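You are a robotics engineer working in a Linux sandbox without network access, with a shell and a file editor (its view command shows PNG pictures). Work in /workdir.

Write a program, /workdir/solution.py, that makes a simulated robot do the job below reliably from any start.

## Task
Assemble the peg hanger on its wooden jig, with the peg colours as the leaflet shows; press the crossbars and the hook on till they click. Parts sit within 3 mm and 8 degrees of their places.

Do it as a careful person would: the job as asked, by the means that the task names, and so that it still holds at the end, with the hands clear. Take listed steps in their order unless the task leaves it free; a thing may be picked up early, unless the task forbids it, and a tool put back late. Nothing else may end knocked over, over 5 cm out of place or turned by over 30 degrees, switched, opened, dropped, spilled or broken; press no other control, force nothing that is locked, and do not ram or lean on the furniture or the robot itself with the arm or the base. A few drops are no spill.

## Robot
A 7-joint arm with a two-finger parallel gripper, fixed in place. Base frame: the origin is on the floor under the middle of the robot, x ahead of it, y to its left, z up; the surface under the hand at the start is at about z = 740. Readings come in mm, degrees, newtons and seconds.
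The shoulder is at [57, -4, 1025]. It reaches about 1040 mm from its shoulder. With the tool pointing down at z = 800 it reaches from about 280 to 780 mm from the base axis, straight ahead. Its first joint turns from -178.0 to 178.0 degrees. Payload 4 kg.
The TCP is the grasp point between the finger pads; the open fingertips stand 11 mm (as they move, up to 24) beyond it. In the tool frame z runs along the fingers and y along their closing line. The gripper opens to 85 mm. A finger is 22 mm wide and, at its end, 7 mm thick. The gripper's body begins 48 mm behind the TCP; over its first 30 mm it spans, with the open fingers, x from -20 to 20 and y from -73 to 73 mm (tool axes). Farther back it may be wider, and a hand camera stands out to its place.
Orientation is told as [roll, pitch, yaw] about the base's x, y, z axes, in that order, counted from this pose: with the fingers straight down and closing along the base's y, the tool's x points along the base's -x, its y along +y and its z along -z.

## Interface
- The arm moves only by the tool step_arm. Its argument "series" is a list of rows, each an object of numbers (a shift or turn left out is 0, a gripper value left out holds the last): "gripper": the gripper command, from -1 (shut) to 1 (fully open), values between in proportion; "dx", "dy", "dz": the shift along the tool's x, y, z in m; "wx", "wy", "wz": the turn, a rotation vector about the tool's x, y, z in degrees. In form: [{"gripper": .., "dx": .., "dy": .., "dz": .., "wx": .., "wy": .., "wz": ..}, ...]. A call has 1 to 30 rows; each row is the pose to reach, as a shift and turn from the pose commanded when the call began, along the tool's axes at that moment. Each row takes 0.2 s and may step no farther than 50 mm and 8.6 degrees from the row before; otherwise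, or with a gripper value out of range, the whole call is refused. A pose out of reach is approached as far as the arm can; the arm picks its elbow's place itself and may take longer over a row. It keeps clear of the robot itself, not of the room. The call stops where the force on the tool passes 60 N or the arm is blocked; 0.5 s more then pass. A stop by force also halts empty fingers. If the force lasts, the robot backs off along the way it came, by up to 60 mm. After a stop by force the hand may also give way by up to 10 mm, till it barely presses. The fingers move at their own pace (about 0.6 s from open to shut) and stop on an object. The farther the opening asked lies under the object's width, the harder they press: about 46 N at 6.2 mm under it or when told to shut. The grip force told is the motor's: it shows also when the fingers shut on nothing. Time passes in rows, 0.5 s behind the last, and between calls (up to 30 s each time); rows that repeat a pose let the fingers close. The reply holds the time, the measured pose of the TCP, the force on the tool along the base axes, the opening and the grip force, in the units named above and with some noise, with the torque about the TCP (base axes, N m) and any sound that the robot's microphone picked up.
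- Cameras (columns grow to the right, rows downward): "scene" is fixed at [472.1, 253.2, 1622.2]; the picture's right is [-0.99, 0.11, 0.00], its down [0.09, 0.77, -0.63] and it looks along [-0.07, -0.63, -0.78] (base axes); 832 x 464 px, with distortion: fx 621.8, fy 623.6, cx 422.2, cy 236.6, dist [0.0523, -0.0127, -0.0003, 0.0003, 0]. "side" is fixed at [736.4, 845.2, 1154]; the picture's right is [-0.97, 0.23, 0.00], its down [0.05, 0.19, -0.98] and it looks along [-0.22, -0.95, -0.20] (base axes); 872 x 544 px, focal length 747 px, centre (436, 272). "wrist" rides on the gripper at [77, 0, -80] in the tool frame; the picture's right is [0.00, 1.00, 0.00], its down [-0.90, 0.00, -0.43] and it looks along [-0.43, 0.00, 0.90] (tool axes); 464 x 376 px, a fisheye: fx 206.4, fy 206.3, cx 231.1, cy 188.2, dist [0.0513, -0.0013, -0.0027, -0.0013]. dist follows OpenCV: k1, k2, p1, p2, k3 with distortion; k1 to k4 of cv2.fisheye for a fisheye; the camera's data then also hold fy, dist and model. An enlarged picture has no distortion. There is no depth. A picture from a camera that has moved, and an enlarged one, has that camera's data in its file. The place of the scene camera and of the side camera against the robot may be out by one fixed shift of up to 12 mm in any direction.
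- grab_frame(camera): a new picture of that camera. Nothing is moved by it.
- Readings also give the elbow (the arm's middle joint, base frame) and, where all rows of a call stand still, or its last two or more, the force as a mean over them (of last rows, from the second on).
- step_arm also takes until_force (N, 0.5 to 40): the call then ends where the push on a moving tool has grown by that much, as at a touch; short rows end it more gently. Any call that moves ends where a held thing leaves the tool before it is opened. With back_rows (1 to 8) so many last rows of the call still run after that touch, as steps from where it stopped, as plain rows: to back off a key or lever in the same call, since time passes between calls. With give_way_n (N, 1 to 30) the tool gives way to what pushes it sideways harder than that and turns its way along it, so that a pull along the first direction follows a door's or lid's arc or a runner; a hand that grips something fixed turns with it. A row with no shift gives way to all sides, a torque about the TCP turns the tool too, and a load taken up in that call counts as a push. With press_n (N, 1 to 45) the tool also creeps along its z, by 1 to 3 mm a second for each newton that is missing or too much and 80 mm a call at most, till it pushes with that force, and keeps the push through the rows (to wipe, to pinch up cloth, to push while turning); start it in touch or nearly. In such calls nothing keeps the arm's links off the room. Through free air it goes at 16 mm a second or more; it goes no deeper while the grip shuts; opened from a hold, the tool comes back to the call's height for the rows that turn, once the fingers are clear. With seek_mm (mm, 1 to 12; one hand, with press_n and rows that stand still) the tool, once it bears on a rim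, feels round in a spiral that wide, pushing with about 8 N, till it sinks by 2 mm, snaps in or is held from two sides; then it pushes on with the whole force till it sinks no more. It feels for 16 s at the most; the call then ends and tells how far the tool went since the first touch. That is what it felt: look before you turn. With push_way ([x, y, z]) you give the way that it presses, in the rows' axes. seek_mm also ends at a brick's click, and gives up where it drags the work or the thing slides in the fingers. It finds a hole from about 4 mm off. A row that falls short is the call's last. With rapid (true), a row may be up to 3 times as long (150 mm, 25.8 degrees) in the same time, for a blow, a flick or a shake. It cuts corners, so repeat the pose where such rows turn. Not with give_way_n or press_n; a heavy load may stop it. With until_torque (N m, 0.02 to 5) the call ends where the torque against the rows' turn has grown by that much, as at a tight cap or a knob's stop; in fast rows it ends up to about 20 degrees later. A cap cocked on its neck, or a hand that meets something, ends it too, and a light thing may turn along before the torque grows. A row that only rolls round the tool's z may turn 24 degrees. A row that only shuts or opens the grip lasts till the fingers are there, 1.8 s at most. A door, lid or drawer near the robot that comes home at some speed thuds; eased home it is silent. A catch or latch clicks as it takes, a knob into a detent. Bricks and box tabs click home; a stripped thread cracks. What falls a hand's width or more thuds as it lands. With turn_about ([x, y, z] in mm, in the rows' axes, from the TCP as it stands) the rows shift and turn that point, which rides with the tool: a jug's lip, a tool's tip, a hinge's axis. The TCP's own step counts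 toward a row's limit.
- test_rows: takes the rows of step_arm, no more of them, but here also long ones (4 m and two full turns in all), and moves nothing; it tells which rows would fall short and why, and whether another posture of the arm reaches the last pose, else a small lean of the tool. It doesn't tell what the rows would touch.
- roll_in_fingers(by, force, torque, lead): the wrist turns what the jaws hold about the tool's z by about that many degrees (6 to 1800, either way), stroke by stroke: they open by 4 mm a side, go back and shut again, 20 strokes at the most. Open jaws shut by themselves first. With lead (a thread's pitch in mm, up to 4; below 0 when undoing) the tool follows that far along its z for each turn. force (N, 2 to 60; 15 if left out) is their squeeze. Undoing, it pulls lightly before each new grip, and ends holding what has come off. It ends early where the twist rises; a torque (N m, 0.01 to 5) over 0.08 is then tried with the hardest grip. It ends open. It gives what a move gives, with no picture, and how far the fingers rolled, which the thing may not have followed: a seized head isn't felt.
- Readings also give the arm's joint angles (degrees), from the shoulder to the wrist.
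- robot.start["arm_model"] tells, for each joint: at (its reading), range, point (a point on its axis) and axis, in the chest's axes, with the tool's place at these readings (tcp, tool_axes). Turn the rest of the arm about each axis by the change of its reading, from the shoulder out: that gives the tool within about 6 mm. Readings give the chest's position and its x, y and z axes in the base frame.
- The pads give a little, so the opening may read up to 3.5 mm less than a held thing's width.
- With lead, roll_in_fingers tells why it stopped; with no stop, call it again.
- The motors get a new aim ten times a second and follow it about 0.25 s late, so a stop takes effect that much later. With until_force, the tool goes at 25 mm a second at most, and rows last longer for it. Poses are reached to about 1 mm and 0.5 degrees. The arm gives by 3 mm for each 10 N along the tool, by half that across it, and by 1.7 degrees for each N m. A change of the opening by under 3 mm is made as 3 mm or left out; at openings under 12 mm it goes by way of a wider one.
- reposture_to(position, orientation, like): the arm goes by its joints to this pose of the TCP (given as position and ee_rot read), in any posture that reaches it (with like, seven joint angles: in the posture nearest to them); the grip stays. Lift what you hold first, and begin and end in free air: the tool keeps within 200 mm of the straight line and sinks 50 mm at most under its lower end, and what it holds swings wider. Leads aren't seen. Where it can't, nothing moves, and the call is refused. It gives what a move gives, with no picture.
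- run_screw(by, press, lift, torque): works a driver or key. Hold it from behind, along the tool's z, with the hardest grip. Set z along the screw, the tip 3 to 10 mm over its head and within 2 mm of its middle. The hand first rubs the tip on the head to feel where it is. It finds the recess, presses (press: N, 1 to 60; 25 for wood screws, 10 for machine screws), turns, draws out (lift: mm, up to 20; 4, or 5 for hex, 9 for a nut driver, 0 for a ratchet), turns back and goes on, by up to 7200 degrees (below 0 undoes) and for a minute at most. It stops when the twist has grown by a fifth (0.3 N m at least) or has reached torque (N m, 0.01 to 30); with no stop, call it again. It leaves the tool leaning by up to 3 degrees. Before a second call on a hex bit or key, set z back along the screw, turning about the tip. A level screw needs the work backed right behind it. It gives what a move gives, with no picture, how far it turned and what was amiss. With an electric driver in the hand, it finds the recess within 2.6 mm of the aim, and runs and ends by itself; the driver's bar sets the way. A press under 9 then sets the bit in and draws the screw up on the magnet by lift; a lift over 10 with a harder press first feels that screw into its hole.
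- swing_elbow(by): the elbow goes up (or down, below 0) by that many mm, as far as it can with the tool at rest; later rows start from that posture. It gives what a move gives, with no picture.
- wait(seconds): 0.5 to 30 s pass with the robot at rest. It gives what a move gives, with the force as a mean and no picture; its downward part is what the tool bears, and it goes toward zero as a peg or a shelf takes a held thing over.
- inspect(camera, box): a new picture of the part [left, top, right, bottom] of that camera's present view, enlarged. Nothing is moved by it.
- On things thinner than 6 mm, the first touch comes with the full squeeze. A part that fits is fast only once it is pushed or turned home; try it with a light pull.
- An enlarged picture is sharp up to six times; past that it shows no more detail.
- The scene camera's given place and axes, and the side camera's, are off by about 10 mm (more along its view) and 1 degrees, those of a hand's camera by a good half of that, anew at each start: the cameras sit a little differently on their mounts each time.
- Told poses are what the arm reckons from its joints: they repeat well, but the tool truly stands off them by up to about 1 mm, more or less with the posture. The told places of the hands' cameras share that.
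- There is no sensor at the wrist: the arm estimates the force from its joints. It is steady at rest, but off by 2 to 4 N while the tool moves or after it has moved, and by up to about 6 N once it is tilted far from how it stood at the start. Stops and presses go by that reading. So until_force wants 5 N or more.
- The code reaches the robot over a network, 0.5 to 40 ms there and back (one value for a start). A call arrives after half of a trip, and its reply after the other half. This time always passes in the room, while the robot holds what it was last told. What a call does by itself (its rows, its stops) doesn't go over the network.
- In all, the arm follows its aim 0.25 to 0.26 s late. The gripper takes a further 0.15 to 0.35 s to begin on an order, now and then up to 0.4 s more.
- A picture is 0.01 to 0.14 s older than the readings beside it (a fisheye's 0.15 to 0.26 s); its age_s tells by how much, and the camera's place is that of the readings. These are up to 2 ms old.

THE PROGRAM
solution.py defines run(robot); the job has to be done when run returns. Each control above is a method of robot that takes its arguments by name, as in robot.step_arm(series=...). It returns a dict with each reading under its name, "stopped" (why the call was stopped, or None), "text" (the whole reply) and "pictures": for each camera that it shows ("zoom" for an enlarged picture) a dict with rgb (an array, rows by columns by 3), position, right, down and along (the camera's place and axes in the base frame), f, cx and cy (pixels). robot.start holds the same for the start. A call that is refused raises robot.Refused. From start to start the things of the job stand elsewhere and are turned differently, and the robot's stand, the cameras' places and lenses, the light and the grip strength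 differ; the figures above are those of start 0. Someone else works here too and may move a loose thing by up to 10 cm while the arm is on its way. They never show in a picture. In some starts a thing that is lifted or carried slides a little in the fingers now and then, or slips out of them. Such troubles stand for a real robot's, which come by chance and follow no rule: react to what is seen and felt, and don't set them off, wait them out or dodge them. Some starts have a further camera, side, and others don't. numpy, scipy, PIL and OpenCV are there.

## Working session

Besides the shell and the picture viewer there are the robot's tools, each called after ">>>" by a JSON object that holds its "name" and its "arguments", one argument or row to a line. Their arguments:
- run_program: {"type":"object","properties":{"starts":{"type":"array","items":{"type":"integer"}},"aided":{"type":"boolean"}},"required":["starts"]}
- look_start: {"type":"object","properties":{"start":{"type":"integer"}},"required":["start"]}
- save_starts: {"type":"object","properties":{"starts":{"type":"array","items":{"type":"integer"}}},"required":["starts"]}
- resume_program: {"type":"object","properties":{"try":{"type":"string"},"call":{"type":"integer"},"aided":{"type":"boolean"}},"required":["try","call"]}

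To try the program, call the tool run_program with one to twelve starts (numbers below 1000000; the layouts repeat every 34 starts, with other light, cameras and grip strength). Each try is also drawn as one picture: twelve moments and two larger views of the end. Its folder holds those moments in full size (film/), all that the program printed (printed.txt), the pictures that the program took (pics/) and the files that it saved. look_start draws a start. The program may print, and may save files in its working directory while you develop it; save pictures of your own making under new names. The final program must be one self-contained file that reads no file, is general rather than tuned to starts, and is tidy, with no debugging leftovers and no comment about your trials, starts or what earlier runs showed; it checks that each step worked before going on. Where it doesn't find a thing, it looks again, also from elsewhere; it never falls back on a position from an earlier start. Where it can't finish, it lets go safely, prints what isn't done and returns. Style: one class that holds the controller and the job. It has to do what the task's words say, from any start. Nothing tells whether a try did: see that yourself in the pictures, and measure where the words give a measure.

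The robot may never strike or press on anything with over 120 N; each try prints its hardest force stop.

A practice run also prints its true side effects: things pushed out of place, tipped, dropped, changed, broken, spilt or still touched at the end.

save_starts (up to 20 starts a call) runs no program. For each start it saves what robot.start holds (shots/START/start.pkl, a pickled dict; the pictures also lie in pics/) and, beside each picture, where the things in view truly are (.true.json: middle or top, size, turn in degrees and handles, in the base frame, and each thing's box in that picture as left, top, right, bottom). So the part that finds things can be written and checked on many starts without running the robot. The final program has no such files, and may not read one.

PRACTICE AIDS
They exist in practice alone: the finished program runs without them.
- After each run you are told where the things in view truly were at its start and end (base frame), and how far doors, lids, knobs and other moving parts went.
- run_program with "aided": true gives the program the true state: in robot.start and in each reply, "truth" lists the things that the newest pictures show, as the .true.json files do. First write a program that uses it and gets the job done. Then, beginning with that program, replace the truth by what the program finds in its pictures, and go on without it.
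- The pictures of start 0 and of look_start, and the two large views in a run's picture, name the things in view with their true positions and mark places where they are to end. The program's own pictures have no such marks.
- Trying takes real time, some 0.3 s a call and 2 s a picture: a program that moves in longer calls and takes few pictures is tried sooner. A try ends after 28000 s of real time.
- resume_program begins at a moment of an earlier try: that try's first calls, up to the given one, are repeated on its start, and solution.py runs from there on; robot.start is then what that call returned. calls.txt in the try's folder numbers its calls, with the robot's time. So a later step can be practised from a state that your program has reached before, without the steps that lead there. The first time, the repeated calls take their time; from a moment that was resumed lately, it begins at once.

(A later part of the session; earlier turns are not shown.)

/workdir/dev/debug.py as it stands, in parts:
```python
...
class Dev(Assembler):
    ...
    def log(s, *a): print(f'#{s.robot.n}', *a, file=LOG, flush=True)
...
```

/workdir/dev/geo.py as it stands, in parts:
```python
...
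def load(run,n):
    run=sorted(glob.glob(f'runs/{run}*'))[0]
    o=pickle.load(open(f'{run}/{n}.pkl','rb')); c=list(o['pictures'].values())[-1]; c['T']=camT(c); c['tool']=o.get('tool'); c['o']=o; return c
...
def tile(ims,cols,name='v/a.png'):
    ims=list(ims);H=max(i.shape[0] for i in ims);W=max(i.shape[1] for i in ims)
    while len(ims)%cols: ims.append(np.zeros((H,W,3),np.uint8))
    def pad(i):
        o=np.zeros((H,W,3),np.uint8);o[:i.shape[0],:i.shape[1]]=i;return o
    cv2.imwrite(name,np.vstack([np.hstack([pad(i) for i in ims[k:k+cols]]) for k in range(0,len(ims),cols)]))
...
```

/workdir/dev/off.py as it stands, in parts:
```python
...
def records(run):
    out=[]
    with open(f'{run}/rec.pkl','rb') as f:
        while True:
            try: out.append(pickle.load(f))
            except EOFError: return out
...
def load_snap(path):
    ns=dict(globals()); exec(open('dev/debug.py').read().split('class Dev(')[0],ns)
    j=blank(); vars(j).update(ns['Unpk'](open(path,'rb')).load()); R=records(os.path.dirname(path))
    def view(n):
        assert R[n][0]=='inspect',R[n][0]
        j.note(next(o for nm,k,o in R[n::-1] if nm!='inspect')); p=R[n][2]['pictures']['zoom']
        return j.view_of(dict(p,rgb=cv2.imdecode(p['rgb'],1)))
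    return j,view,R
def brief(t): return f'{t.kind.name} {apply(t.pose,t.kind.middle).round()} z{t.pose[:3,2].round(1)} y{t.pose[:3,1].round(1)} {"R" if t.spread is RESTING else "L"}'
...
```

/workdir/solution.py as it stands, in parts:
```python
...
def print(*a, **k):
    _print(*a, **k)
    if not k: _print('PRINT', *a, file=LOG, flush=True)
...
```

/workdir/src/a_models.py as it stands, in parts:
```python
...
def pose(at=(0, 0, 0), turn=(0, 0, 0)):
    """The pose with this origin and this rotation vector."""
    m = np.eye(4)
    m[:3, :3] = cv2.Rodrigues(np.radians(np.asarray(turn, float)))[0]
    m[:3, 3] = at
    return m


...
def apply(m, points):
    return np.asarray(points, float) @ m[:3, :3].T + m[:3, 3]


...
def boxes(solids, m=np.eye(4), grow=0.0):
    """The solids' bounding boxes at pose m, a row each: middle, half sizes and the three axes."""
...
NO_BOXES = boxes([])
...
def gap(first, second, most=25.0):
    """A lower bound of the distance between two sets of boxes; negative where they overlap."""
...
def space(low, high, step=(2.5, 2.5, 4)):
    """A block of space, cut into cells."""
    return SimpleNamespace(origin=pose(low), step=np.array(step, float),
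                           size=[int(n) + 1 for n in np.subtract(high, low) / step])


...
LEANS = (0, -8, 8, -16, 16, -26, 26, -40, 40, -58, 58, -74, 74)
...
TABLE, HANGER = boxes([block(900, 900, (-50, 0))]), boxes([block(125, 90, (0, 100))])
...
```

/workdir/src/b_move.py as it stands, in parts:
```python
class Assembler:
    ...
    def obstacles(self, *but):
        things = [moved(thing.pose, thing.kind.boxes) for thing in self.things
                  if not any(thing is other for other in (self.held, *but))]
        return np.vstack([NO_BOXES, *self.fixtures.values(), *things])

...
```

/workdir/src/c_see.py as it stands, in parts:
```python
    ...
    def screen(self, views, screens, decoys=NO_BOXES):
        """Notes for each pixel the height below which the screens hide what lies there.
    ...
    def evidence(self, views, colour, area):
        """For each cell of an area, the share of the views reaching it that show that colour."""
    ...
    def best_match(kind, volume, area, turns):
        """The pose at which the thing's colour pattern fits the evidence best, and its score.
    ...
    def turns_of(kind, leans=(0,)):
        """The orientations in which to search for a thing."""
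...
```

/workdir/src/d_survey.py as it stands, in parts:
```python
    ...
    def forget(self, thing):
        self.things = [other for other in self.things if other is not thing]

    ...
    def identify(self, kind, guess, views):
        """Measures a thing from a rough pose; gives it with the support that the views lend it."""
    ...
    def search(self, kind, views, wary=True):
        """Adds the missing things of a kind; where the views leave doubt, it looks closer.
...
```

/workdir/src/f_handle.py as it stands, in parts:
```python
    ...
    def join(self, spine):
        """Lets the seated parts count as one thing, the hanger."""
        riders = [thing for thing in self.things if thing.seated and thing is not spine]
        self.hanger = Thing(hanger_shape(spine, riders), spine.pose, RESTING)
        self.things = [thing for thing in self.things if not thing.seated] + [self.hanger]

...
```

View /tmp/t.png

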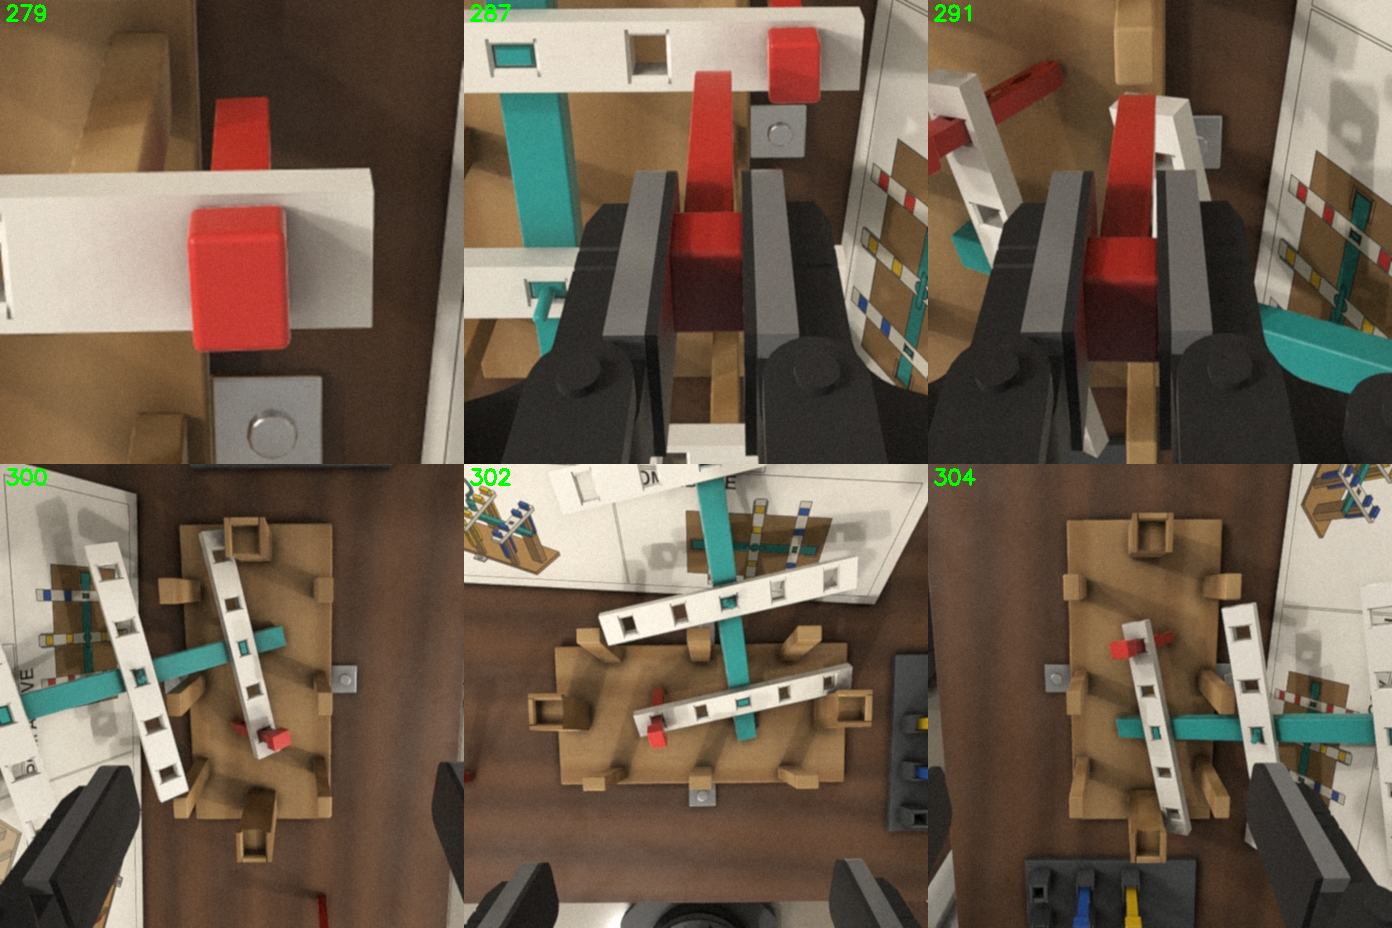

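```bash
cd /workdir && cat > /tmp/a.py <<'E'
exec(open('dev/off.py').read())
R=records('runs/051_start409')
kw=R[289][1]; print(len(kw['series']),{k:v for k,v in kw.items() if k!='series'}); print(kw['series'][0],kw['series'][-1])
open('solution.py','w').write(f'''
import cv2, numpy as np
KW={kw!r}
UP={R[290][1]!r}
def run(robot):
    def show(o): print(o['clock'],o['position'],o['wrist_force'],o['opening'],o['stopped'],o.get('heard'))
    def truth(tag):
        o=robot.grab_frame(camera='scene'); print(tag,[(t['name'],t.get('middle'),t.get('turn')) for t in o['truth'] if 'spine' in t['name']] )
    truth('before')
    show(robot.step_arm(**KW)); truth('touched')
    show(robot.step_arm(**UP)); truth('up')
''')
E
python /tmp/a.py; sed -n 284,292p runs/051_start409/calls.txt | cut -c1-150; python -c "
import json; print(json.load(open('/workdir/shots/410/pics/000_scene.true.json')))" | cut -c1-500
```

```text
16 {'until_force': 8}
{'dx': -4.490522251842322e-06, 'dy': -8.190743184890437e-06, 'dz': 0.0014774385514469658, 'wx': -0.0060700866549035426, 'wy': -0.0007346236058521054, 'wz': 0.0018441721666268209} {'dx': -6.286731152580672e-05, 'dy': -0.00011467040458843059, 'dz': 0.020684139720257348, 'wx': -0.0849833829925747, 'wy': -0.010266797220146825, 'wz': 0.02581840563577407}
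284 575.4 s step_arm
285 577.3 s step_arm
286 580.7 s step_arm
287 580.7 s inspect
288 581.9 s step_arm
289 584.3 s step_arm
290 585.4 s step_arm
291 585.4 s inspect
292 588.3 s step_arm
{'time_s': 0.0, 'things': [{'name': 'hanger spine', 'centre': [653.0, -160.0, 754.0], 'size': [230.0, 16.0, 29.0], 'yaw': -18.0, 'tilt': 0, 'foot_top_z': [740.0, 769.0], 'box': [232, 363, 367, 396]}, {'name': 'red peg', 'centre': [237.0, -590.0, 779.0], 'size': [16.0, 12.0, 66.0], 'yaw': -135.0, 'tilt': 0, 'foot_top_z': [746.0, 812.0], 'box': [476, 167, 485, 186]}, {'name': 'red peg', 'centre': [237.0, -534.0, 779.0], 'size': [16.0, 12.0, 66.0], 'yaw': -135.0, 'tilt': 0, 'foot_top_z': [746.0, 81
```

```bash
cd /workdir && sed -i "s/t.get('middle'),t.get('turn')/t.get('centre'),t.get('yaw'),t.get('tilt')/" solution.py && tail -9 solution.py | cut -c1-200
```

```text
KW={'series': [{'dx': -4.490522251842322e-06, 'dy': -8.190743184890437e-06, 'dz': 0.0014774385514469658, 'wx': -0.0060700866549035426, 'wy': -0.0007346236058521054, 'wz': 0.0018441721666268209}, {'dx'
UP={'series': [{'dx': -0.0008408557349914502, 'dy': -0.0005219985211614926, 'dz': -0.005003347077521653, 'wx': -0.1427451499808388, 'wy': 0.07059985661087562, 'wz': 0.07438940565981271}, {'dx': -0.000
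def run(robot):
    def show(o): print(o['clock'],o['position'],o['wrist_force'],o['opening'],o['stopped'],o.get('heard'))
    def truth(tag):
        o=robot.grab_frame(camera='scene'); print(tag,[(t['name'],t.get('centre'),t.get('yaw'),t.get('tilt')) for t in o['truth'] if 'spine' in t['name']] )
    truth('before')
    show(robot.step_arm(**KW)); truth('touched')
    show(robot.step_arm(**UP)); truth('up')
```

>>> {"name": "resume_program", "arguments": {
  "try": "051_start409",
  "call": 288,
  "aided": true
}}

```text
start 409: the program ran to its end; ended at 586 s after 5 calls; force stops 0; side effects: ph red1 is still touched; picture: runs/053_start409/film.png
truly, at the start (base frame, mm): hanger spine middle [742.0, -298.0, 754.0], turned 121.0 degrees; red peg middle [237.0, -590.0, 779.0], turned -135.0 degrees; red peg middle [237.0, -534.0, 779.0], turned -135.0 degrees; red peg middle [209.0, -675.0, 779.0], turned -135.0 degrees; red peg middle [209.0, -619.0, 779.0], turned -135.0 degrees; yellow peg middle [152.0, -619.0, 779.0], turned -135.0 degrees; yellow peg middle [294.0, -590.0, 779.0], turned -135.0 degrees; yellow peg middle [209.0, -562.0, 779.0], turned -135.0 degrees; yellow peg middle [237.0, -647.0, 779.0], turned -135.0 degrees; blue peg middle [265.0, -619.0, 779.0], turned -135.0 degrees; blue peg middle [181.0, -590.0, 779.0], turned -135.0 degrees; blue peg middle [265.0, -562.0, 779.0], turned -135.0 degrees; blue peg middle [181.0, -647.0, 779.0], turned -135.0 degrees; white crossbar middle [520.0, -355.0, 744.0], turned -132.0 degrees; white crossbar middle [559.0, -289.0, 744.0], turned -118.0 degrees; white crossbar middle [586.0, -235.0, 744.0], turned -136.0 degrees
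truly, at the end (base frame, mm): hanger spine middle [432.0, -467.0, 824.0], turned 45.0 degrees; red peg middle [520.0, -448.0, 865.0], turned -135.0 degrees; red peg middle [533.0, -462.0, 805.0], turned -134.0 degrees; red peg middle [209.0, -675.0, 779.0], turned -135.0 degrees; red peg middle [209.0, -619.0, 779.0], turned -135.0 degrees; yellow peg middle [152.0, -619.0, 779.0], turned -135.0 degrees; yellow peg middle [294.0, -590.0, 779.0], turned -135.0 degrees; yellow peg middle [209.0, -562.0, 779.0], turned -135.0 degrees; yellow peg middle [237.0, -647.0, 779.0], turned -135.0 degrees; blue peg middle [265.0, -619.0, 779.0], turned -135.0 degrees; blue peg middle [181.0, -590.0, 779.0], turned -135.0 degrees; blue peg middle [265.0, -562.0, 779.0], turned -135.0 degrees; blue peg middle [181.0, -647.0, 779.0], turned -135.0 degrees; white crossbar middle [485.0, -414.0, 824.0], turned -135.0 degrees; white crossbar middle [432.0, -467.0, 824.0], turned -135.0 degrees; white crossbar middle [379.0, -520.0, 824.0], turned -135.0 degrees
before [('hanger spine', [432.0, -467.0, 824.0], 45.0, 0)]
584.7 [520.0, -448.1, 898.6] [0.2, -1.9, 1.2] 11.5 stopped in row 11: the force on the tool changed by as much as was asked; the commanded pose now lies on the row's line, as far along as the tool got None
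touched [('hanger spine', [432.0, -467.0, 825.0], 45.0, 0)]
585.9 [519.4, -448.8, 903.1] [0.4, 0.1, -1.4] 11.5 None None
up [('hanger spine', [432.0, -467.0, 824.0], 45.0, 0)]
```

```bash
cd /workdir && cat > solution.py <<'E'
import cv2, numpy as np
def run(robot):
    def truth():
        o=robot.grab_frame(camera='scene'); return [(t.get('centre'),t.get('yaw'),t.get('tilt')) for t in o['truth'] if 'spine' in t['name']]
    from scipy.spatial.transform import Rotation
    p0=np.array(robot.start['position']); R=Rotation.from_euler('xyz',robot.start['ee_rot'],degrees=True).as_matrix()@np.diag([-1.,1,-1])
    W=Rotation.from_euler('z',45,degrees=True).as_matrix()
    rng=np.random.default_rng(1); cur=p0
    def rows(a,ps): return [dict(zip(('dx','dy','dz'),map(float,R.T@(p-a)/1000))) for p in ps]
    for k,(dx,dy) in enumerate([(x,y) for y in (0,-0.5,-1,-1.5,-2,-3,-4) for x in (0,0.7,-0.7,1.4,0.3,1.0)]):
        top=p0+W@[dx,dy-0.6,0]
        o=robot.step_arm(series=rows(cur,[top]*3)); cur=top
        o=robot.step_arm(series=rows(cur,[top-[0,0,1.477*i] for i in range(1,15)]),until_force=8)
        cur=np.array(o['position']); print(dx,dy,(W.T@(cur-p0)).round(1),o['wrist_force'],(o['stopped'] or '')[:18])
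        if not o['stopped'] or cur[2]<p0[2]-9.3:
            t=truth(); print(t)
            if not t or abs(t[0][1]-45)>3: break
        top=p0+[0,0,0]; o=robot.step_arm(series=rows(cur,[cur+[0,0,8]]*3)); cur=np.array(o['position'])
    print(truth())
E
```

```text
(no output)
```

>>> {"name": "resume_program", "arguments": {
  "try": "051_start409",
  "call": 288,
  "aided": true
}}

```text
start 409: the program ran to its end; ended at 788 s after 127 calls; force stops 0; side effects: ph red1 is still touched; picture: runs/054_start409/film.png
truly, at the start (base frame, mm): hanger spine middle [742.0, -298.0, 754.0], turned 121.0 degrees; red peg middle [237.0, -590.0, 779.0], turned -135.0 degrees; red peg middle [237.0, -534.0, 779.0], turned -135.0 degrees; red peg middle [209.0, -675.0, 779.0], turned -135.0 degrees; red peg middle [209.0, -619.0, 779.0], turned -135.0 degrees; yellow peg middle [152.0, -619.0, 779.0], turned -135.0 degrees; yellow peg middle [294.0, -590.0, 779.0], turned -135.0 degrees; yellow peg middle [209.0, -562.0, 779.0], turned -135.0 degrees; yellow peg middle [237.0, -647.0, 779.0], turned -135.0 degrees; blue peg middle [265.0, -619.0, 779.0], turned -135.0 degrees; blue peg middle [181.0, -590.0, 779.0], turned -135.0 degrees; blue peg middle [265.0, -562.0, 779.0], turned -135.0 degrees; blue peg middle [181.0, -647.0, 779.0], turned -135.0 degrees; white crossbar middle [520.0, -355.0, 744.0], turned -132.0 degrees; white crossbar middle [559.0, -289.0, 744.0], turned -118.0 degrees; white crossbar middle [586.0, -235.0, 744.0], turned -136.0 degrees
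truly, at the end (base frame, mm): hanger spine middle [432.0, -467.0, 824.0], turned 45.0 degrees; red peg middle [524.0, -450.0, 869.0], turned -135.0 degrees; red peg middle [533.0, -462.0, 805.0], turned -134.0 degrees; red peg middle [209.0, -675.0, 779.0], turned -135.0 degrees; red peg middle [209.0, -619.0, 779.0], turned -135.0 degrees; yellow peg middle [152.0, -619.0, 779.0], turned -135.0 degrees; yellow peg middle [294.0, -590.0, 779.0], turned -135.0 degrees; yellow peg middle [209.0, -562.0, 779.0], turned -135.0 degrees; yellow peg middle [237.0, -647.0, 779.0], turned -135.0 degrees; blue peg middle [265.0, -619.0, 779.0], turned -135.0 degrees; blue peg middle [181.0, -590.0, 779.0], turned -135.0 degrees; blue peg middle [265.0, -562.0, 779.0], turned -135.0 degrees; blue peg middle [181.0, -647.0, 779.0], turned -135.0 degrees; white crossbar middle [485.0, -414.0, 824.0], turned -135.0 degrees; white crossbar middle [432.0, -467.0, 824.0], turned -135.0 degrees; white crossbar middle [379.0, -520.0, 824.0], turned -135.0 degrees
0.6, -0.9, 0.5] stopped in row 10:
-0.7 0 [-0.9  0.2 -8.4] [0.8, -1.6, 2.0] stopped in row 11:
1.4 0 [ 1.1 -0.7 -8.5] [0.8, -0.6, 1.9] stopped in row 11:
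0.3 0 [ 0.4 -1.1 -8.5] [0.1, -0.3, 1.1] stopped in row 11:
1.0 0 [ 0.2 -0.9 -8.6] [-0.3, -1.4, 1.0] stopped in row 11:
0 -0.5 [ 0.4 -1.1 -8.5] [0.0, -0.3, 1.4] stopped in row 11:
0.7 -0.5 [ 1.1 -0.8 -8.6] [-0.1, -1.0, 1.1] stopped in row 11:
-0.7 -0.5 [-0.6 -1.1 -8.5] [-1.3, 0.2, 1.0] stopped in row 12:
1.4 -0.5 [ 1.3 -1.3 -8.5] [0.2, -1.2, 0.7] stopped in row 10:
0.3 -0.5 [ 0.3 -1.1 -8.6] [0.3, -0.3, 1.0] stopped in row 11:
1.0 -0.5 [ 1.1 -1.1 -8.4] [-1.2, -0.5, 0.2] stopped in row 12:
0 -1 [ 0.2 -1.8 -8.6] [-0.6, -1.2, 1.2] stopped in row 11:
0.7 -1 [-0.  -2.  -8.6] [-1.2, 0.2, 1.4] stopped in row 10:
-0.7 -1 [-1.3 -1.3 -8.6] [0.0, -0.8, 1.9] stopped in row 11:
1.4 -1 [ 1.8 -1.7 -8.5] [1.3, -0.8, 2.0] stopped in row 10:
0.3 -1 [-0.1 -1.4 -8.5] [0.4, -0.4, 1.0] stopped in row 12:
1.0 -1 [ 1.3 -1.4 -8.5] [-0.3, -0.3, 0.1] stopped in row 10:
0 -1.5 [ 0.1 -1.8 -8.6] [0.6, 0.2, 0.5] stopped in row 11:
0.7 -1.5 [ 0.8 -2.1 -8.6] [0.3, -1.6, 1.4] stopped in row 11:
-0.7 -1.5 [-0.3 -2.1 -8.6] [1.0, -0.4, 2.6] stopped in row 10:
1.4 -1.5 [ 1.3 -1.6 -8.5] [0.0, -2.1, 1.7] stopped in row 12:
0.3 -1.5 [ 0.6 -2.3 -8.4] [0.7, -0.3, 0.8] stopped in row 11:
1.0 -1.5 [ 0.4 -2.1 -8.5] [-0.1, -1.2, 2.6] stopped in row 10:
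0 -2 [ 0.4 -2.7 -8.4] [-0.7, -0.6, 1.3] stopped in row 11:
0.7 -2 [ 0.4 -2.6 -8.4] [-0.5, -0.6, 1.6] stopped in row 10:
-0.7 -2 [-1.  -2.5 -8.4] [-0.8, -0.5, 1.9] stopped in row 10:
1.4 -2 [ 1.3 -3.2 -8.5] [-0.4, -1.1, 0.6] stopped in row 11:
0.3 -2 [ 0.4 -2.1 -8.5] [-0.8, -1.0, 2.3] stopped in row 10:
1.0 -2 [ 0.7 -2.5 -8.4] [0.8, -2.1, 1.9] stopped in row 10:
0 -3 [ 0.1 -3.4 -8.5] [0.8, -0.5, 1.1] stopped in row 11:
0.7 -3 [ 0.5 -3.5 -8.5] [0.1, -1.2, 1.6] stopped in row 11:
-0.7 -3 [-1.2 -3.7 -8.5] [-0.1, -2.0, 1.7] stopped in row 11:
1.4 -3 [ 0.9 -3.9 -8.5] [0.2, -1.4, 1.8] stopped in row 11:
0.3 -3 [ 0.8 -3.7 -8.5] [-0.6, -0.7, 1.3] stopped in row 11:
1.0 -3 [ 0.6 -3.7 -8.4] [-0.3, -0.7, 1.1] stopped in row 11:
0 -4 [ 0.3 -5.1 -8.5] [0.4, -0.7, 2.4] stopped in row 10:
0.7 -4 [ 0.9 -4.2 -8.5] [-0.3, -0.8, 0.7] stopped in row 11:
-0.7 -4 [-0.9 -4.3 -8.5] [0.2, -2.0, 1.4] stopped in row 10:
1.4 -4 [ 1.1 -4.7 -8.5] [0.7, -1.5, 1.6] stopped in row 10:
0.3 -4 [ 0.3 -4.2 -8.5] [0.0, -0.6, 1.9] stopped in row 11:
1.0 -4 [ 1.  -4.7 -8.4] [-1.5, 0.4, 0.8] stopped in row 10:
[([432.0, -467.0, 824.0], 45.0, 0)]
```

```bash
cd /workdir && cat > /tmp/a.py <<'E'
exec(open('dev/off.py').read())
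R=records('runs/051_start409')
kw=R[289][1]
open('solution.py','w').write(f'''
import cv2, numpy as np
KW={kw!r}
def run(robot):
    def show(o): print(o['clock'],o['position'],o['wrist_force'],o['opening'],o['stopped'],o.get('heard'))
    def truth(tag):
        o=robot.grab_frame(camera='scene'); print(tag,[(t['name'],t.get('centre'),t.get('yaw'),t.get('tilt')) for t in o['truth'] if 'spine' in t['name']] )
    show(robot.step_arm(**KW)); truth('touched')
    show(robot.wait(seconds=1)); truth('later')
''')
E
python /tmp/a.py
```

```text
(no output)
```

>>> {"name": "resume_program", "arguments": {
  "try": "051_start409",
  "call": 288,
  "aided": true
}}

```text
start 409: the program ran to its end; ended at 586 s after 4 calls; force stops 0; side effects: ph red1 is still touched; picture: runs/055_start409/film.png
truly, at the start (base frame, mm): hanger spine middle [742.0, -298.0, 754.0], turned 121.0 degrees; red peg middle [237.0, -590.0, 779.0], turned -135.0 degrees; red peg middle [237.0, -534.0, 779.0], turned -135.0 degrees; red peg middle [209.0, -675.0, 779.0], turned -135.0 degrees; red peg middle [209.0, -619.0, 779.0], turned -135.0 degrees; yellow peg middle [152.0, -619.0, 779.0], turned -135.0 degrees; yellow peg middle [294.0, -590.0, 779.0], turned -135.0 degrees; yellow peg middle [209.0, -562.0, 779.0], turned -135.0 degrees; yellow peg middle [237.0, -647.0, 779.0], turned -135.0 degrees; blue peg middle [265.0, -619.0, 779.0], turned -135.0 degrees; blue peg middle [181.0, -590.0, 779.0], turned -135.0 degrees; blue peg middle [265.0, -562.0, 779.0], turned -135.0 degrees; blue peg middle [181.0, -647.0, 779.0], turned -135.0 degrees; white crossbar middle [520.0, -355.0, 744.0], turned -132.0 degrees; white crossbar middle [559.0,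 -289.0, 744.0], turned -118.0 degrees; white crossbar middle [586.0, -235.0, 744.0], turned -136.0 degrees
truly, at the end (base frame, mm): hanger spine middle [468.0, -531.0, 823.0], turned 147.0 degrees; red peg middle [520.0, -450.0, 868.0], turned -135.0 degrees; red peg middle [456.0, -442.0, 776.0], turned -33.0 degrees; red peg middle [209.0, -675.0, 779.0], turned -135.0 degrees; red peg middle [209.0, -619.0, 779.0], turned -135.0 degrees; yellow peg middle [152.0, -619.0, 779.0], turned -135.0 degrees; yellow peg middle [294.0, -590.0, 779.0], turned -135.0 degrees; yellow peg middle [209.0, -562.0, 779.0], turned -135.0 degrees; yellow peg middle [237.0, -647.0, 779.0], turned -135.0 degrees; blue peg middle [265.0, -619.0, 779.0], turned -135.0 degrees; blue peg middle [181.0, -590.0, 779.0], turned -135.0 degrees; blue peg middle [265.0, -562.0, 779.0], turned -135.0 degrees; blue peg middle [181.0, -647.0, 779.0], turned -135.0 degrees; white crossbar middle [415.0, -496.0, 782.0], turned -33.0 degrees; white crossbar middle [468.0, -531.0, 823.0], turned -33.0 degrees; white crossbar middle [521.0, -566.0, 863.0], turned -33.0 degrees
584.3 [520.6, -448.2, 898.0] [1.4, -0.6, 0.4] 12.1 stopped in row 9: the force on the tool changed by as much as was asked; the commanded pose now lies on the row's line, as far along as the tool got None
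touched [('hanger spine', [468.0, -531.0, 823.0], 147.0, 32)]
585.8 [519.6, -449.0, 899.7] [1.3, -0.2, -0.1] 12.1 None None
later [('hanger spine', [468.0, -531.0, 823.0], 147.0, 32)]
```

```bash
cd /workdir && sed -i "s/^def run(robot):/for r in KW['series']: r['dz']=min(r['dz'],0.0065)\ndef run(robot):/" solution.py && tail -7 solution.py | cut -c1-150
```

```text
for r in KW['series']: r['dz']=min(r['dz'],0.0065)
def run(robot):
    def show(o): print(o['clock'],o['position'],o['wrist_force'],o['opening'],o['stopped'],o.get('heard'))
    def truth(tag):
        o=robot.grab_frame(camera='scene'); print(tag,[(t['name'],t.get('centre'),t.get('yaw'),t.get('tilt')) for t in o['truth'] if 'spine' in t['nam
    show(robot.step_arm(**KW)); truth('touched')
    show(robot.wait(seconds=1)); truth('later')
```

>>> {"name": "resume_program", "arguments": {
  "try": "051_start409",
  "call": 288,
  "aided": true
}}

```text
start 409: the program ran to its end; ended at 587 s after 4 calls; force stops 0; side effects: ph red1 is still touched; picture: runs/056_start409/film.png
truly, at the start (base frame, mm): hanger spine middle [742.0, -298.0, 754.0], turned 121.0 degrees; red peg middle [237.0, -590.0, 779.0], turned -135.0 degrees; red peg middle [237.0, -534.0, 779.0], turned -135.0 degrees; red peg middle [209.0, -675.0, 779.0], turned -135.0 degrees; red peg middle [209.0, -619.0, 779.0], turned -135.0 degrees; yellow peg middle [152.0, -619.0, 779.0], turned -135.0 degrees; yellow peg middle [294.0, -590.0, 779.0], turned -135.0 degrees; yellow peg middle [209.0, -562.0, 779.0], turned -135.0 degrees; yellow peg middle [237.0, -647.0, 779.0], turned -135.0 degrees; blue peg middle [265.0, -619.0, 779.0], turned -135.0 degrees; blue peg middle [181.0, -590.0, 779.0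], turned -135.0 degrees; blue peg middle [265.0, -562.0, 779.0], turned -135.0 degrees; blue peg middle [181.0, -647.0, 779.0], turned -135.0 degrees; white crossbar middle [520.0, -355.0, 744.0], turned -132.0 degrees; white crossbar middle [559.0, -289.0, 744.0], turned -118.0 degrees; white crossbar middle [586.0, -235.0, 744.0], turned -136.0 degrees
truly, at the end (base frame, mm): hanger spine middle [432.0, -467.0, 824.0], turned 45.0 degrees; red peg middle [520.0, -448.0, 863.0], turned -135.0 degrees; red peg middle [533.0, -462.0, 805.0], turned -134.0 degrees; red peg middle [209.0, -675.0, 779.0], turned -135.0 degrees; red peg middle [209.0, -619.0, 779.0], turned -135.0 degrees; yellow peg middle [152.0, -619.0, 779.0], turned -135.0 degrees; yellow peg middle [294.0, -590.0, 779.0], turned -135.0 degrees; yellow peg middle [209.0, -562.0, 779.0], turned -135.0 degrees; yellow peg middle [237.0, -647.0, 779.0], turned -135.0 degrees; blue peg middle [265.0, -619.0, 779.0], turned -135.0 degrees; blue peg middle [181.0, -590.0, 779.0], turned -135.0 degrees; blue peg middle [265.0, -562.0, 779.0], turned -135.0 degrees; blue peg middle [181.0, -647.0, 779.0], turned -135.0 degrees; white crossbar middle [485.0, -414.0, 824.0], turned -135.0 degrees; white crossbar middle [432.0, -467.0, 824.0], turned -135.0 degrees; white crossbar middle [379.0, -520.0, 824.0], turned -135.0 degrees
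585.6 [520.3, -448.4, 900.9] [-0.5, -1.6, 0.8] 11.5 None None
touched [('hanger spine', [432.0, -467.0, 824.0], 45.0, 0)]
587.2 [520.3, -448.4, 900.9] [-0.4, -1.6, 1.0] 11.5 None None
later [('hanger spine', [432.0, -467.0, 824.0], 45.0, 0)]
```

```bash
cd /workdir && cat > /tmp/a.py <<'E'
import re,glob,numpy as np
np.set_printoptions(suppress=True,linewidth=200,precision=2)
D=[];N=0
for f in sorted(glob.glob('runs/0[345]*/log.txt')):
    L=open(f).read().split('\n'); d=[]
    for i,l in enumerate(L):
        if 'INSERT' in l and 'peg' in l:
            fs=[]
            for m in L[i+1:i+12]:
                k=re.search(r'fit\d+ \w+ peg v1 sup ([\d.]+) \[([^\]]*)\]',m)
                if k: fs.append([float(k[1])]+[float(v) for v in k[2].split()])
                if 'crossbar' in m: break
            if len(fs)==2: d.append(np.subtract(fs[1],fs[0])[1:]); 
    if d:
        d=np.array(d); D.append(d); print(f[5:17],len(d),'dz',d[:,2].round(1),'dx',abs(d[:,0]).max().round(1))
D=np.vstack(D); print(len(D),D.std(0),np.percentile(abs(D),[50,90,99],axis=0))
E
python /tmp/a.py | tail -50
```

```text
035_start218 12 dz [-0.6 -0.8 -1.  -0.2  0.5 -0.2 -0.1 -1.  -0.3 -0.8 -1.3 -0.5] dx 1.2
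035_start219 12 dz [ 0.1 -0.3 -0.8 -0.2  0.1  0.4  0.2  0.   0.3  0.  -0.7 -0.4] dx 0.7
035_start220 12 dz [-1.8 -0.4 -0.7 -0.2 -1.1  0.2  0.2 -0.2 -1.6  0.2 -0.6 -1.1] dx 1.3
035_start222 12 dz [ 0.1 -0.1  0.  -1.2  0.5  0.7  0.2  0.2 -0.4  0.3  0.1  0.1] dx 0.6
036_start342 14 dz [ 0.  -0.4 -0.3 -0.9  0.3 -0.1  0.1 -0.1 -0.7 -0.2  0.  -0.3  0.1 -0.6] dx 1.1
036_start344 12 dz [-1.6 -0.8 -0.4 -1.  -1.6 -0.2  0.1  1.4 -2.4  0.8  0.   0.1] dx 1.2
036_start348 12 dz [-0.2 -0.4 -0.6 -0.3 -0.4  0.4 -0.6  0.   0.  -0.3 -0.1 -0.3] dx 0.6
036_start350 12 dz [-0.9 -0.5 -1.  -0.1  0.  -0.5  0.6  0.1  0.3  0.   0.1 -0.6] dx 0.9
036_start352 4 dz [-1.6 -0.2 -0.5 -0.5] dx 1.2
036_start357 12 dz [-0.7 -0.2 -0.7 -0.5 -0.7 -0.3 -1.   0.1 -0.7 -0.9 -0.5  0. ] dx 0.9
036_start364 12 dz [-2.  -1.  -0.7 -0.9 -1.5 -0.1 -0.2 -0.4 -1.6  0.1 -1.1 -0.2] dx 1.2
036_start367 12 dz [-1.8  0.2 -0.5 -1.2 -1.4  0.3 -0.2 -0.4 -1.3  0.6 -0.3 -0.3] dx 1.0
038_start340 12 dz [-0.4 -0.7 -0.1 -1.   0.6  0.7 -0.1 -0.1  0.1  0.3  0.2  0.7] dx 1.0
038_start351 12 dz [ 0.1 -0.1  0.  -0.1 -0.1 -1.   0.3  0.4  0.4 -0.1 -0.8 -0.4] dx 0.8
038_start353 12 dz [ 0.5 -1.1 -1.4 -1.  -0.2 -0.4 -1.3  0.1  0.3 -0.5 -1.  -1.3] dx 0.9
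038_start359 12 dz [-0.6 -0.8 -0.2  0.2  0.2  0.  -0.2  0.   0.4  0.  -0.3 -0.2] dx 0.8
038_start360 12 dz [-0.4  0.2 -0.5  0.3 -0.1 -0.2 -0.1  0.1 -0.1  0.  -0.9  0. ] dx 0.6
038_start361 12 dz [-2.1 -0.6 -0.6  0.  -1.8  0.   0.6 -1.  -1.7 -0.2 -0.3 -0.4] dx 1.6
038_start362 12 dz [-1.3 -1.1 -0.7 -1.1 -0.1 -0.7  0.3 -0.5  1.2 -1.   0.4  0.8] dx 1.3
038_start363 12 dz [-0.9 -0.8 -1.3 -0.1  0.4 -0.1 -1.2  0.2  0.   0.1 -0.8  0.4] dx 1.5
038_start365 12 dz [ 0.1 -0.8 -0.2 -0.3 -0.6 -0.3 -0.2 -0.6  0.  -0.3 -0.5 -0.5] dx 0.7
038_start371 12 dz [-0.1  0.4  0.  -0.5  0.6 -0.1  0.5  0.   0.6 -0.2 -0.1 -0.4] dx 0.9
039_start368 12 dz [-1.7 -1.1 -0.7 -0.5 -2.   0.2  0.8 -1.1 -1.3  0.4 -0.1 -1.1] dx 1.3
039_start369 12 dz [-1.3 -1.2 -1.2 -0.3 -1.7  0.4  0.  -0.5 -1.9 -0.5 -1.1 -1. ] dx 1.2
039_start372 12 dz [-1.7 -0.7 -1.  -0.8 -1.8  0.  -0.8 -1.1 -1.9  0.5 -0.3 -1. ] dx 1.2
046_start400 12 dz [-0.1  0.4 -0.6 -0.1  0.1  0.1 -0.2 -0.3  0.  -0.6 -0.4 -0.1] dx 0.8
046_start401 12 dz [-2.2  0.1 -1.4  0.3 -1.4  0.5  0.   0.2 -1.9 -0.3 -0.9  0.3] dx 1.2
046_start402 12 dz [-1.9 -0.4 -1.2 -0.7 -1.6 -0.3 -0.8 -0.8 -2.  -0.2 -0.7 -0.4] dx 1.0
046_start403 12 dz [-1.4 -0.4 -0.7 -0.9 -1.6  0.7 -0.3 -0.8 -1.4 -0.6 -0.7 -0.1] dx 0.9
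046_start404 12 dz [-0.3  0.3 -1.  -1.   0.1  0.1  0.1 -0.7  0.5 -0.1  1.8  0. ] dx 0.8
046_start405 12 dz [-0.3 -0.6 -1.3 -0.7 -0.8 -0.2  0.4  0.   0.7 -0.2 -1.  -1.1] dx 1.1
046_start406 12 dz [-1.6 -0.6  0.2 -0.7 -2.2  0.4  1.  -0.6 -1.1  0.7 -0.4 -0.3] dx 1.0
046_start407 12 dz [-1.2 -0.2 -0.5 -0.1 -2.2 -0.2  0.   0.  -1.3  0.1 -0.4  0. ] dx 1.4
051_start408 12 dz [ 0.7  0.   0.2  0.4  0.9  0.5  0.4  0.6  0.5  0.7 -0.1 -0.1] dx 0.6
051_start409 2 dz [ 0.  -0.9] dx 0.1
051_start411 12 dz [ 0.  -0.7 -0.1  0.2 -0.5 -0.1  0.3 -0.3  0.3  0.4  0.8  0.6] dx 0.5
051_start412 12 dz [-2.  -0.3 -0.1  0.  -1.4  0.4 -0.3  0.1 -2.   0.7  0.4  0. ] dx 1.2
051_start413 12 dz [-0.4 -0.2  0.1 -0.1  0.1  0.2  0.1  0.2  0.2  0.5  0.1  0.2] dx 0.8
051_start414 12 dz [1.  0.6 0.7 0.1 0.9 1.3 0.8 0.1 0.8 0.2 0.8 0.6] dx 0.6
051_start415 12 dz [-0.6 -0.3  0.1 -0.1  0.8 -0.3  0.4  0.   0.6  0.5 -1.   0.2] dx 1.2
464 [0.52 0.54 0.68] [[0.4  0.4  0.4 ]
 [0.9  0.9  1.3 ]
 [1.3  1.4  2.04]]
```

```bash
cd /workdir && ls runs/051_start409/snap*; cat > /tmp/a.py <<'E'
exec(open('dev/off.py').read())
j,view,R=load_snap('runs/051_start409/snap297.pkl')
idx=[n for n in range(305,330) if R[n][0]=='inspect']; print(idx)
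V=[view(n) for n in idx[:9]]
j.join(j.all_steps[0].thing); kind=j.hanger.kind; j.forget(j.hanger)
true=inv(j.origin)@pose((468,-531,823),Z*147)
print(true[:3,3])
for zmax in (111,170):
  for decoy in (1,0):
    area=space((*j.table[0],3),(*j.table[1]+(170,50),zmax))
    j.screen(V,j.obstacles(),j.fixtures['leaflet'][:1] if decoy else NO_BOXES)
    vol=j.evidence(V,'teal',area)
    for leans in ((0,),LEANS,range(-40,41,8)):
        t=time.time(); s,m=j.best_match(kind,vol,area,j.turns_of(kind,leans))
        if m is None: print(zmax,decoy,len(leans),'none'); continue
        th,sup=j.identify(kind,m,V)
        print(zmax,decoy,len(leans),round(s,2),apply(m,kind.middle).round(),m[:3,0],'->',round(sup,2),brief(th),round(time.time()-t,1), gap(boxes(kind.solids,th.pose),np.vstack([j.obstacles(),TABLE])))
tile([v.rgb[:,:,::-1].clip(0,255).astype(np.uint8) for v in V],3,'/tmp/t.png')
E
python /tmp/a.py
```

```text
runs/051_start409/snap103.pkl
runs/051_start409/snap112.pkl
runs/051_start409/snap130.pkl
runs/051_start409/snap148.pkl
runs/051_start409/snap173.pkl
runs/051_start409/snap191.pkl
runs/051_start409/snap200.pkl
runs/051_start409/snap224.pkl
runs/051_start409/snap257.pkl
runs/051_start409/snap279.pkl
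runs/051_start409/snap297.pkl
runs/051_start409/snap329.pkl
runs/051_start409/snap35.pkl
runs/051_start409/snap354.pkl
runs/051_start409/snap379.pkl
runs/051_start409/snap404.pkl
runs/051_start409/snap429.pkl
runs/051_start409/snap43.pkl
runs/051_start409/snap456.pkl
runs/051_start409/snap481.pkl
runs/051_start409/snap506.pkl
runs/051_start409/snap531.pkl
runs/051_start409/snap556.pkl
runs/051_start409/snap62.pkl
runs/051_start409/snap70.pkl
runs/051_start409/snap89.pkl
[306, 308, 310, 312, 314, 316, 318, 320, 322, 324, 326, 328]
[-20.2 -71 83.3]
111 1 1 none
111 1 13 0.75 [-37 -11 121] [0 -0.3 1] -> 0.0 spine [-37 -11 121] z[-0.1 1 0.3] y[1 0.1 0] L 0.2 -1.9339307181116538
111 1 11 none
111 0 1 0.07 [87 -121 85] [1 -0.3 0] -> 0.0 spine [87 -121 85] z[0 0 1] y[0.3 1 0] L 0.1 -4.337616821347038
111 0 13 0.75 [-37 -11 121] [0 -0.3 1] -> 0.0 spine [-37 -11 121] z[-0.1 1 0.3] y[1 0.1 0] L 0.2 -1.9339307181116538
111 0 11 0.77 [-19 -68 74] [0.2 -0.8 0.5] -> 0.92 spine [-20 -71 82] z[-0 0.5 0.8] y[1 0.2 -0.1] L 0.3 -2.1963282163648583
170 1 1 none
170 1 13 0.6 [-32 -49 141] [0 -0.3 1] -> 0.0 spine [-32 -49 141] z[-0.1 1 0.3] y[1 0.1 0] L 0.2 16.775242152502923
170 1 11 0.09 [-25 -15 230] [-0.6 -0.5 0.5] -> 0.0 spine [-25 -15 230] z[0.4 0.3 0.8] y[0.6 -0.8 0] L 0.2 25.0
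170 0 1 0.55 [-31 -64 141] [-0.3 0.9 0] -> 0.31 spine [-34 -65 141] z[0.1 -0 1] y[-0.9 -0.4 0.1] L 0.2 -6.454199784553912
170 0 13 0.73 [-21 -60 93] [0.1 -0.8 0.6] -> 0.94 spine [-20 -70 84] z[-0 0.5 0.8] y[1 0.2 -0.1] L 0.4 0.05816040718563543
170 0 11 0.77 [-19 -68 74] [0.2 -0.8 0.5] -> 0.92 spine [-20 -71 82] z[-0 0.5 0.8] y[1 0.2 -0.1] L 0.4 -2.1963282163648583
```

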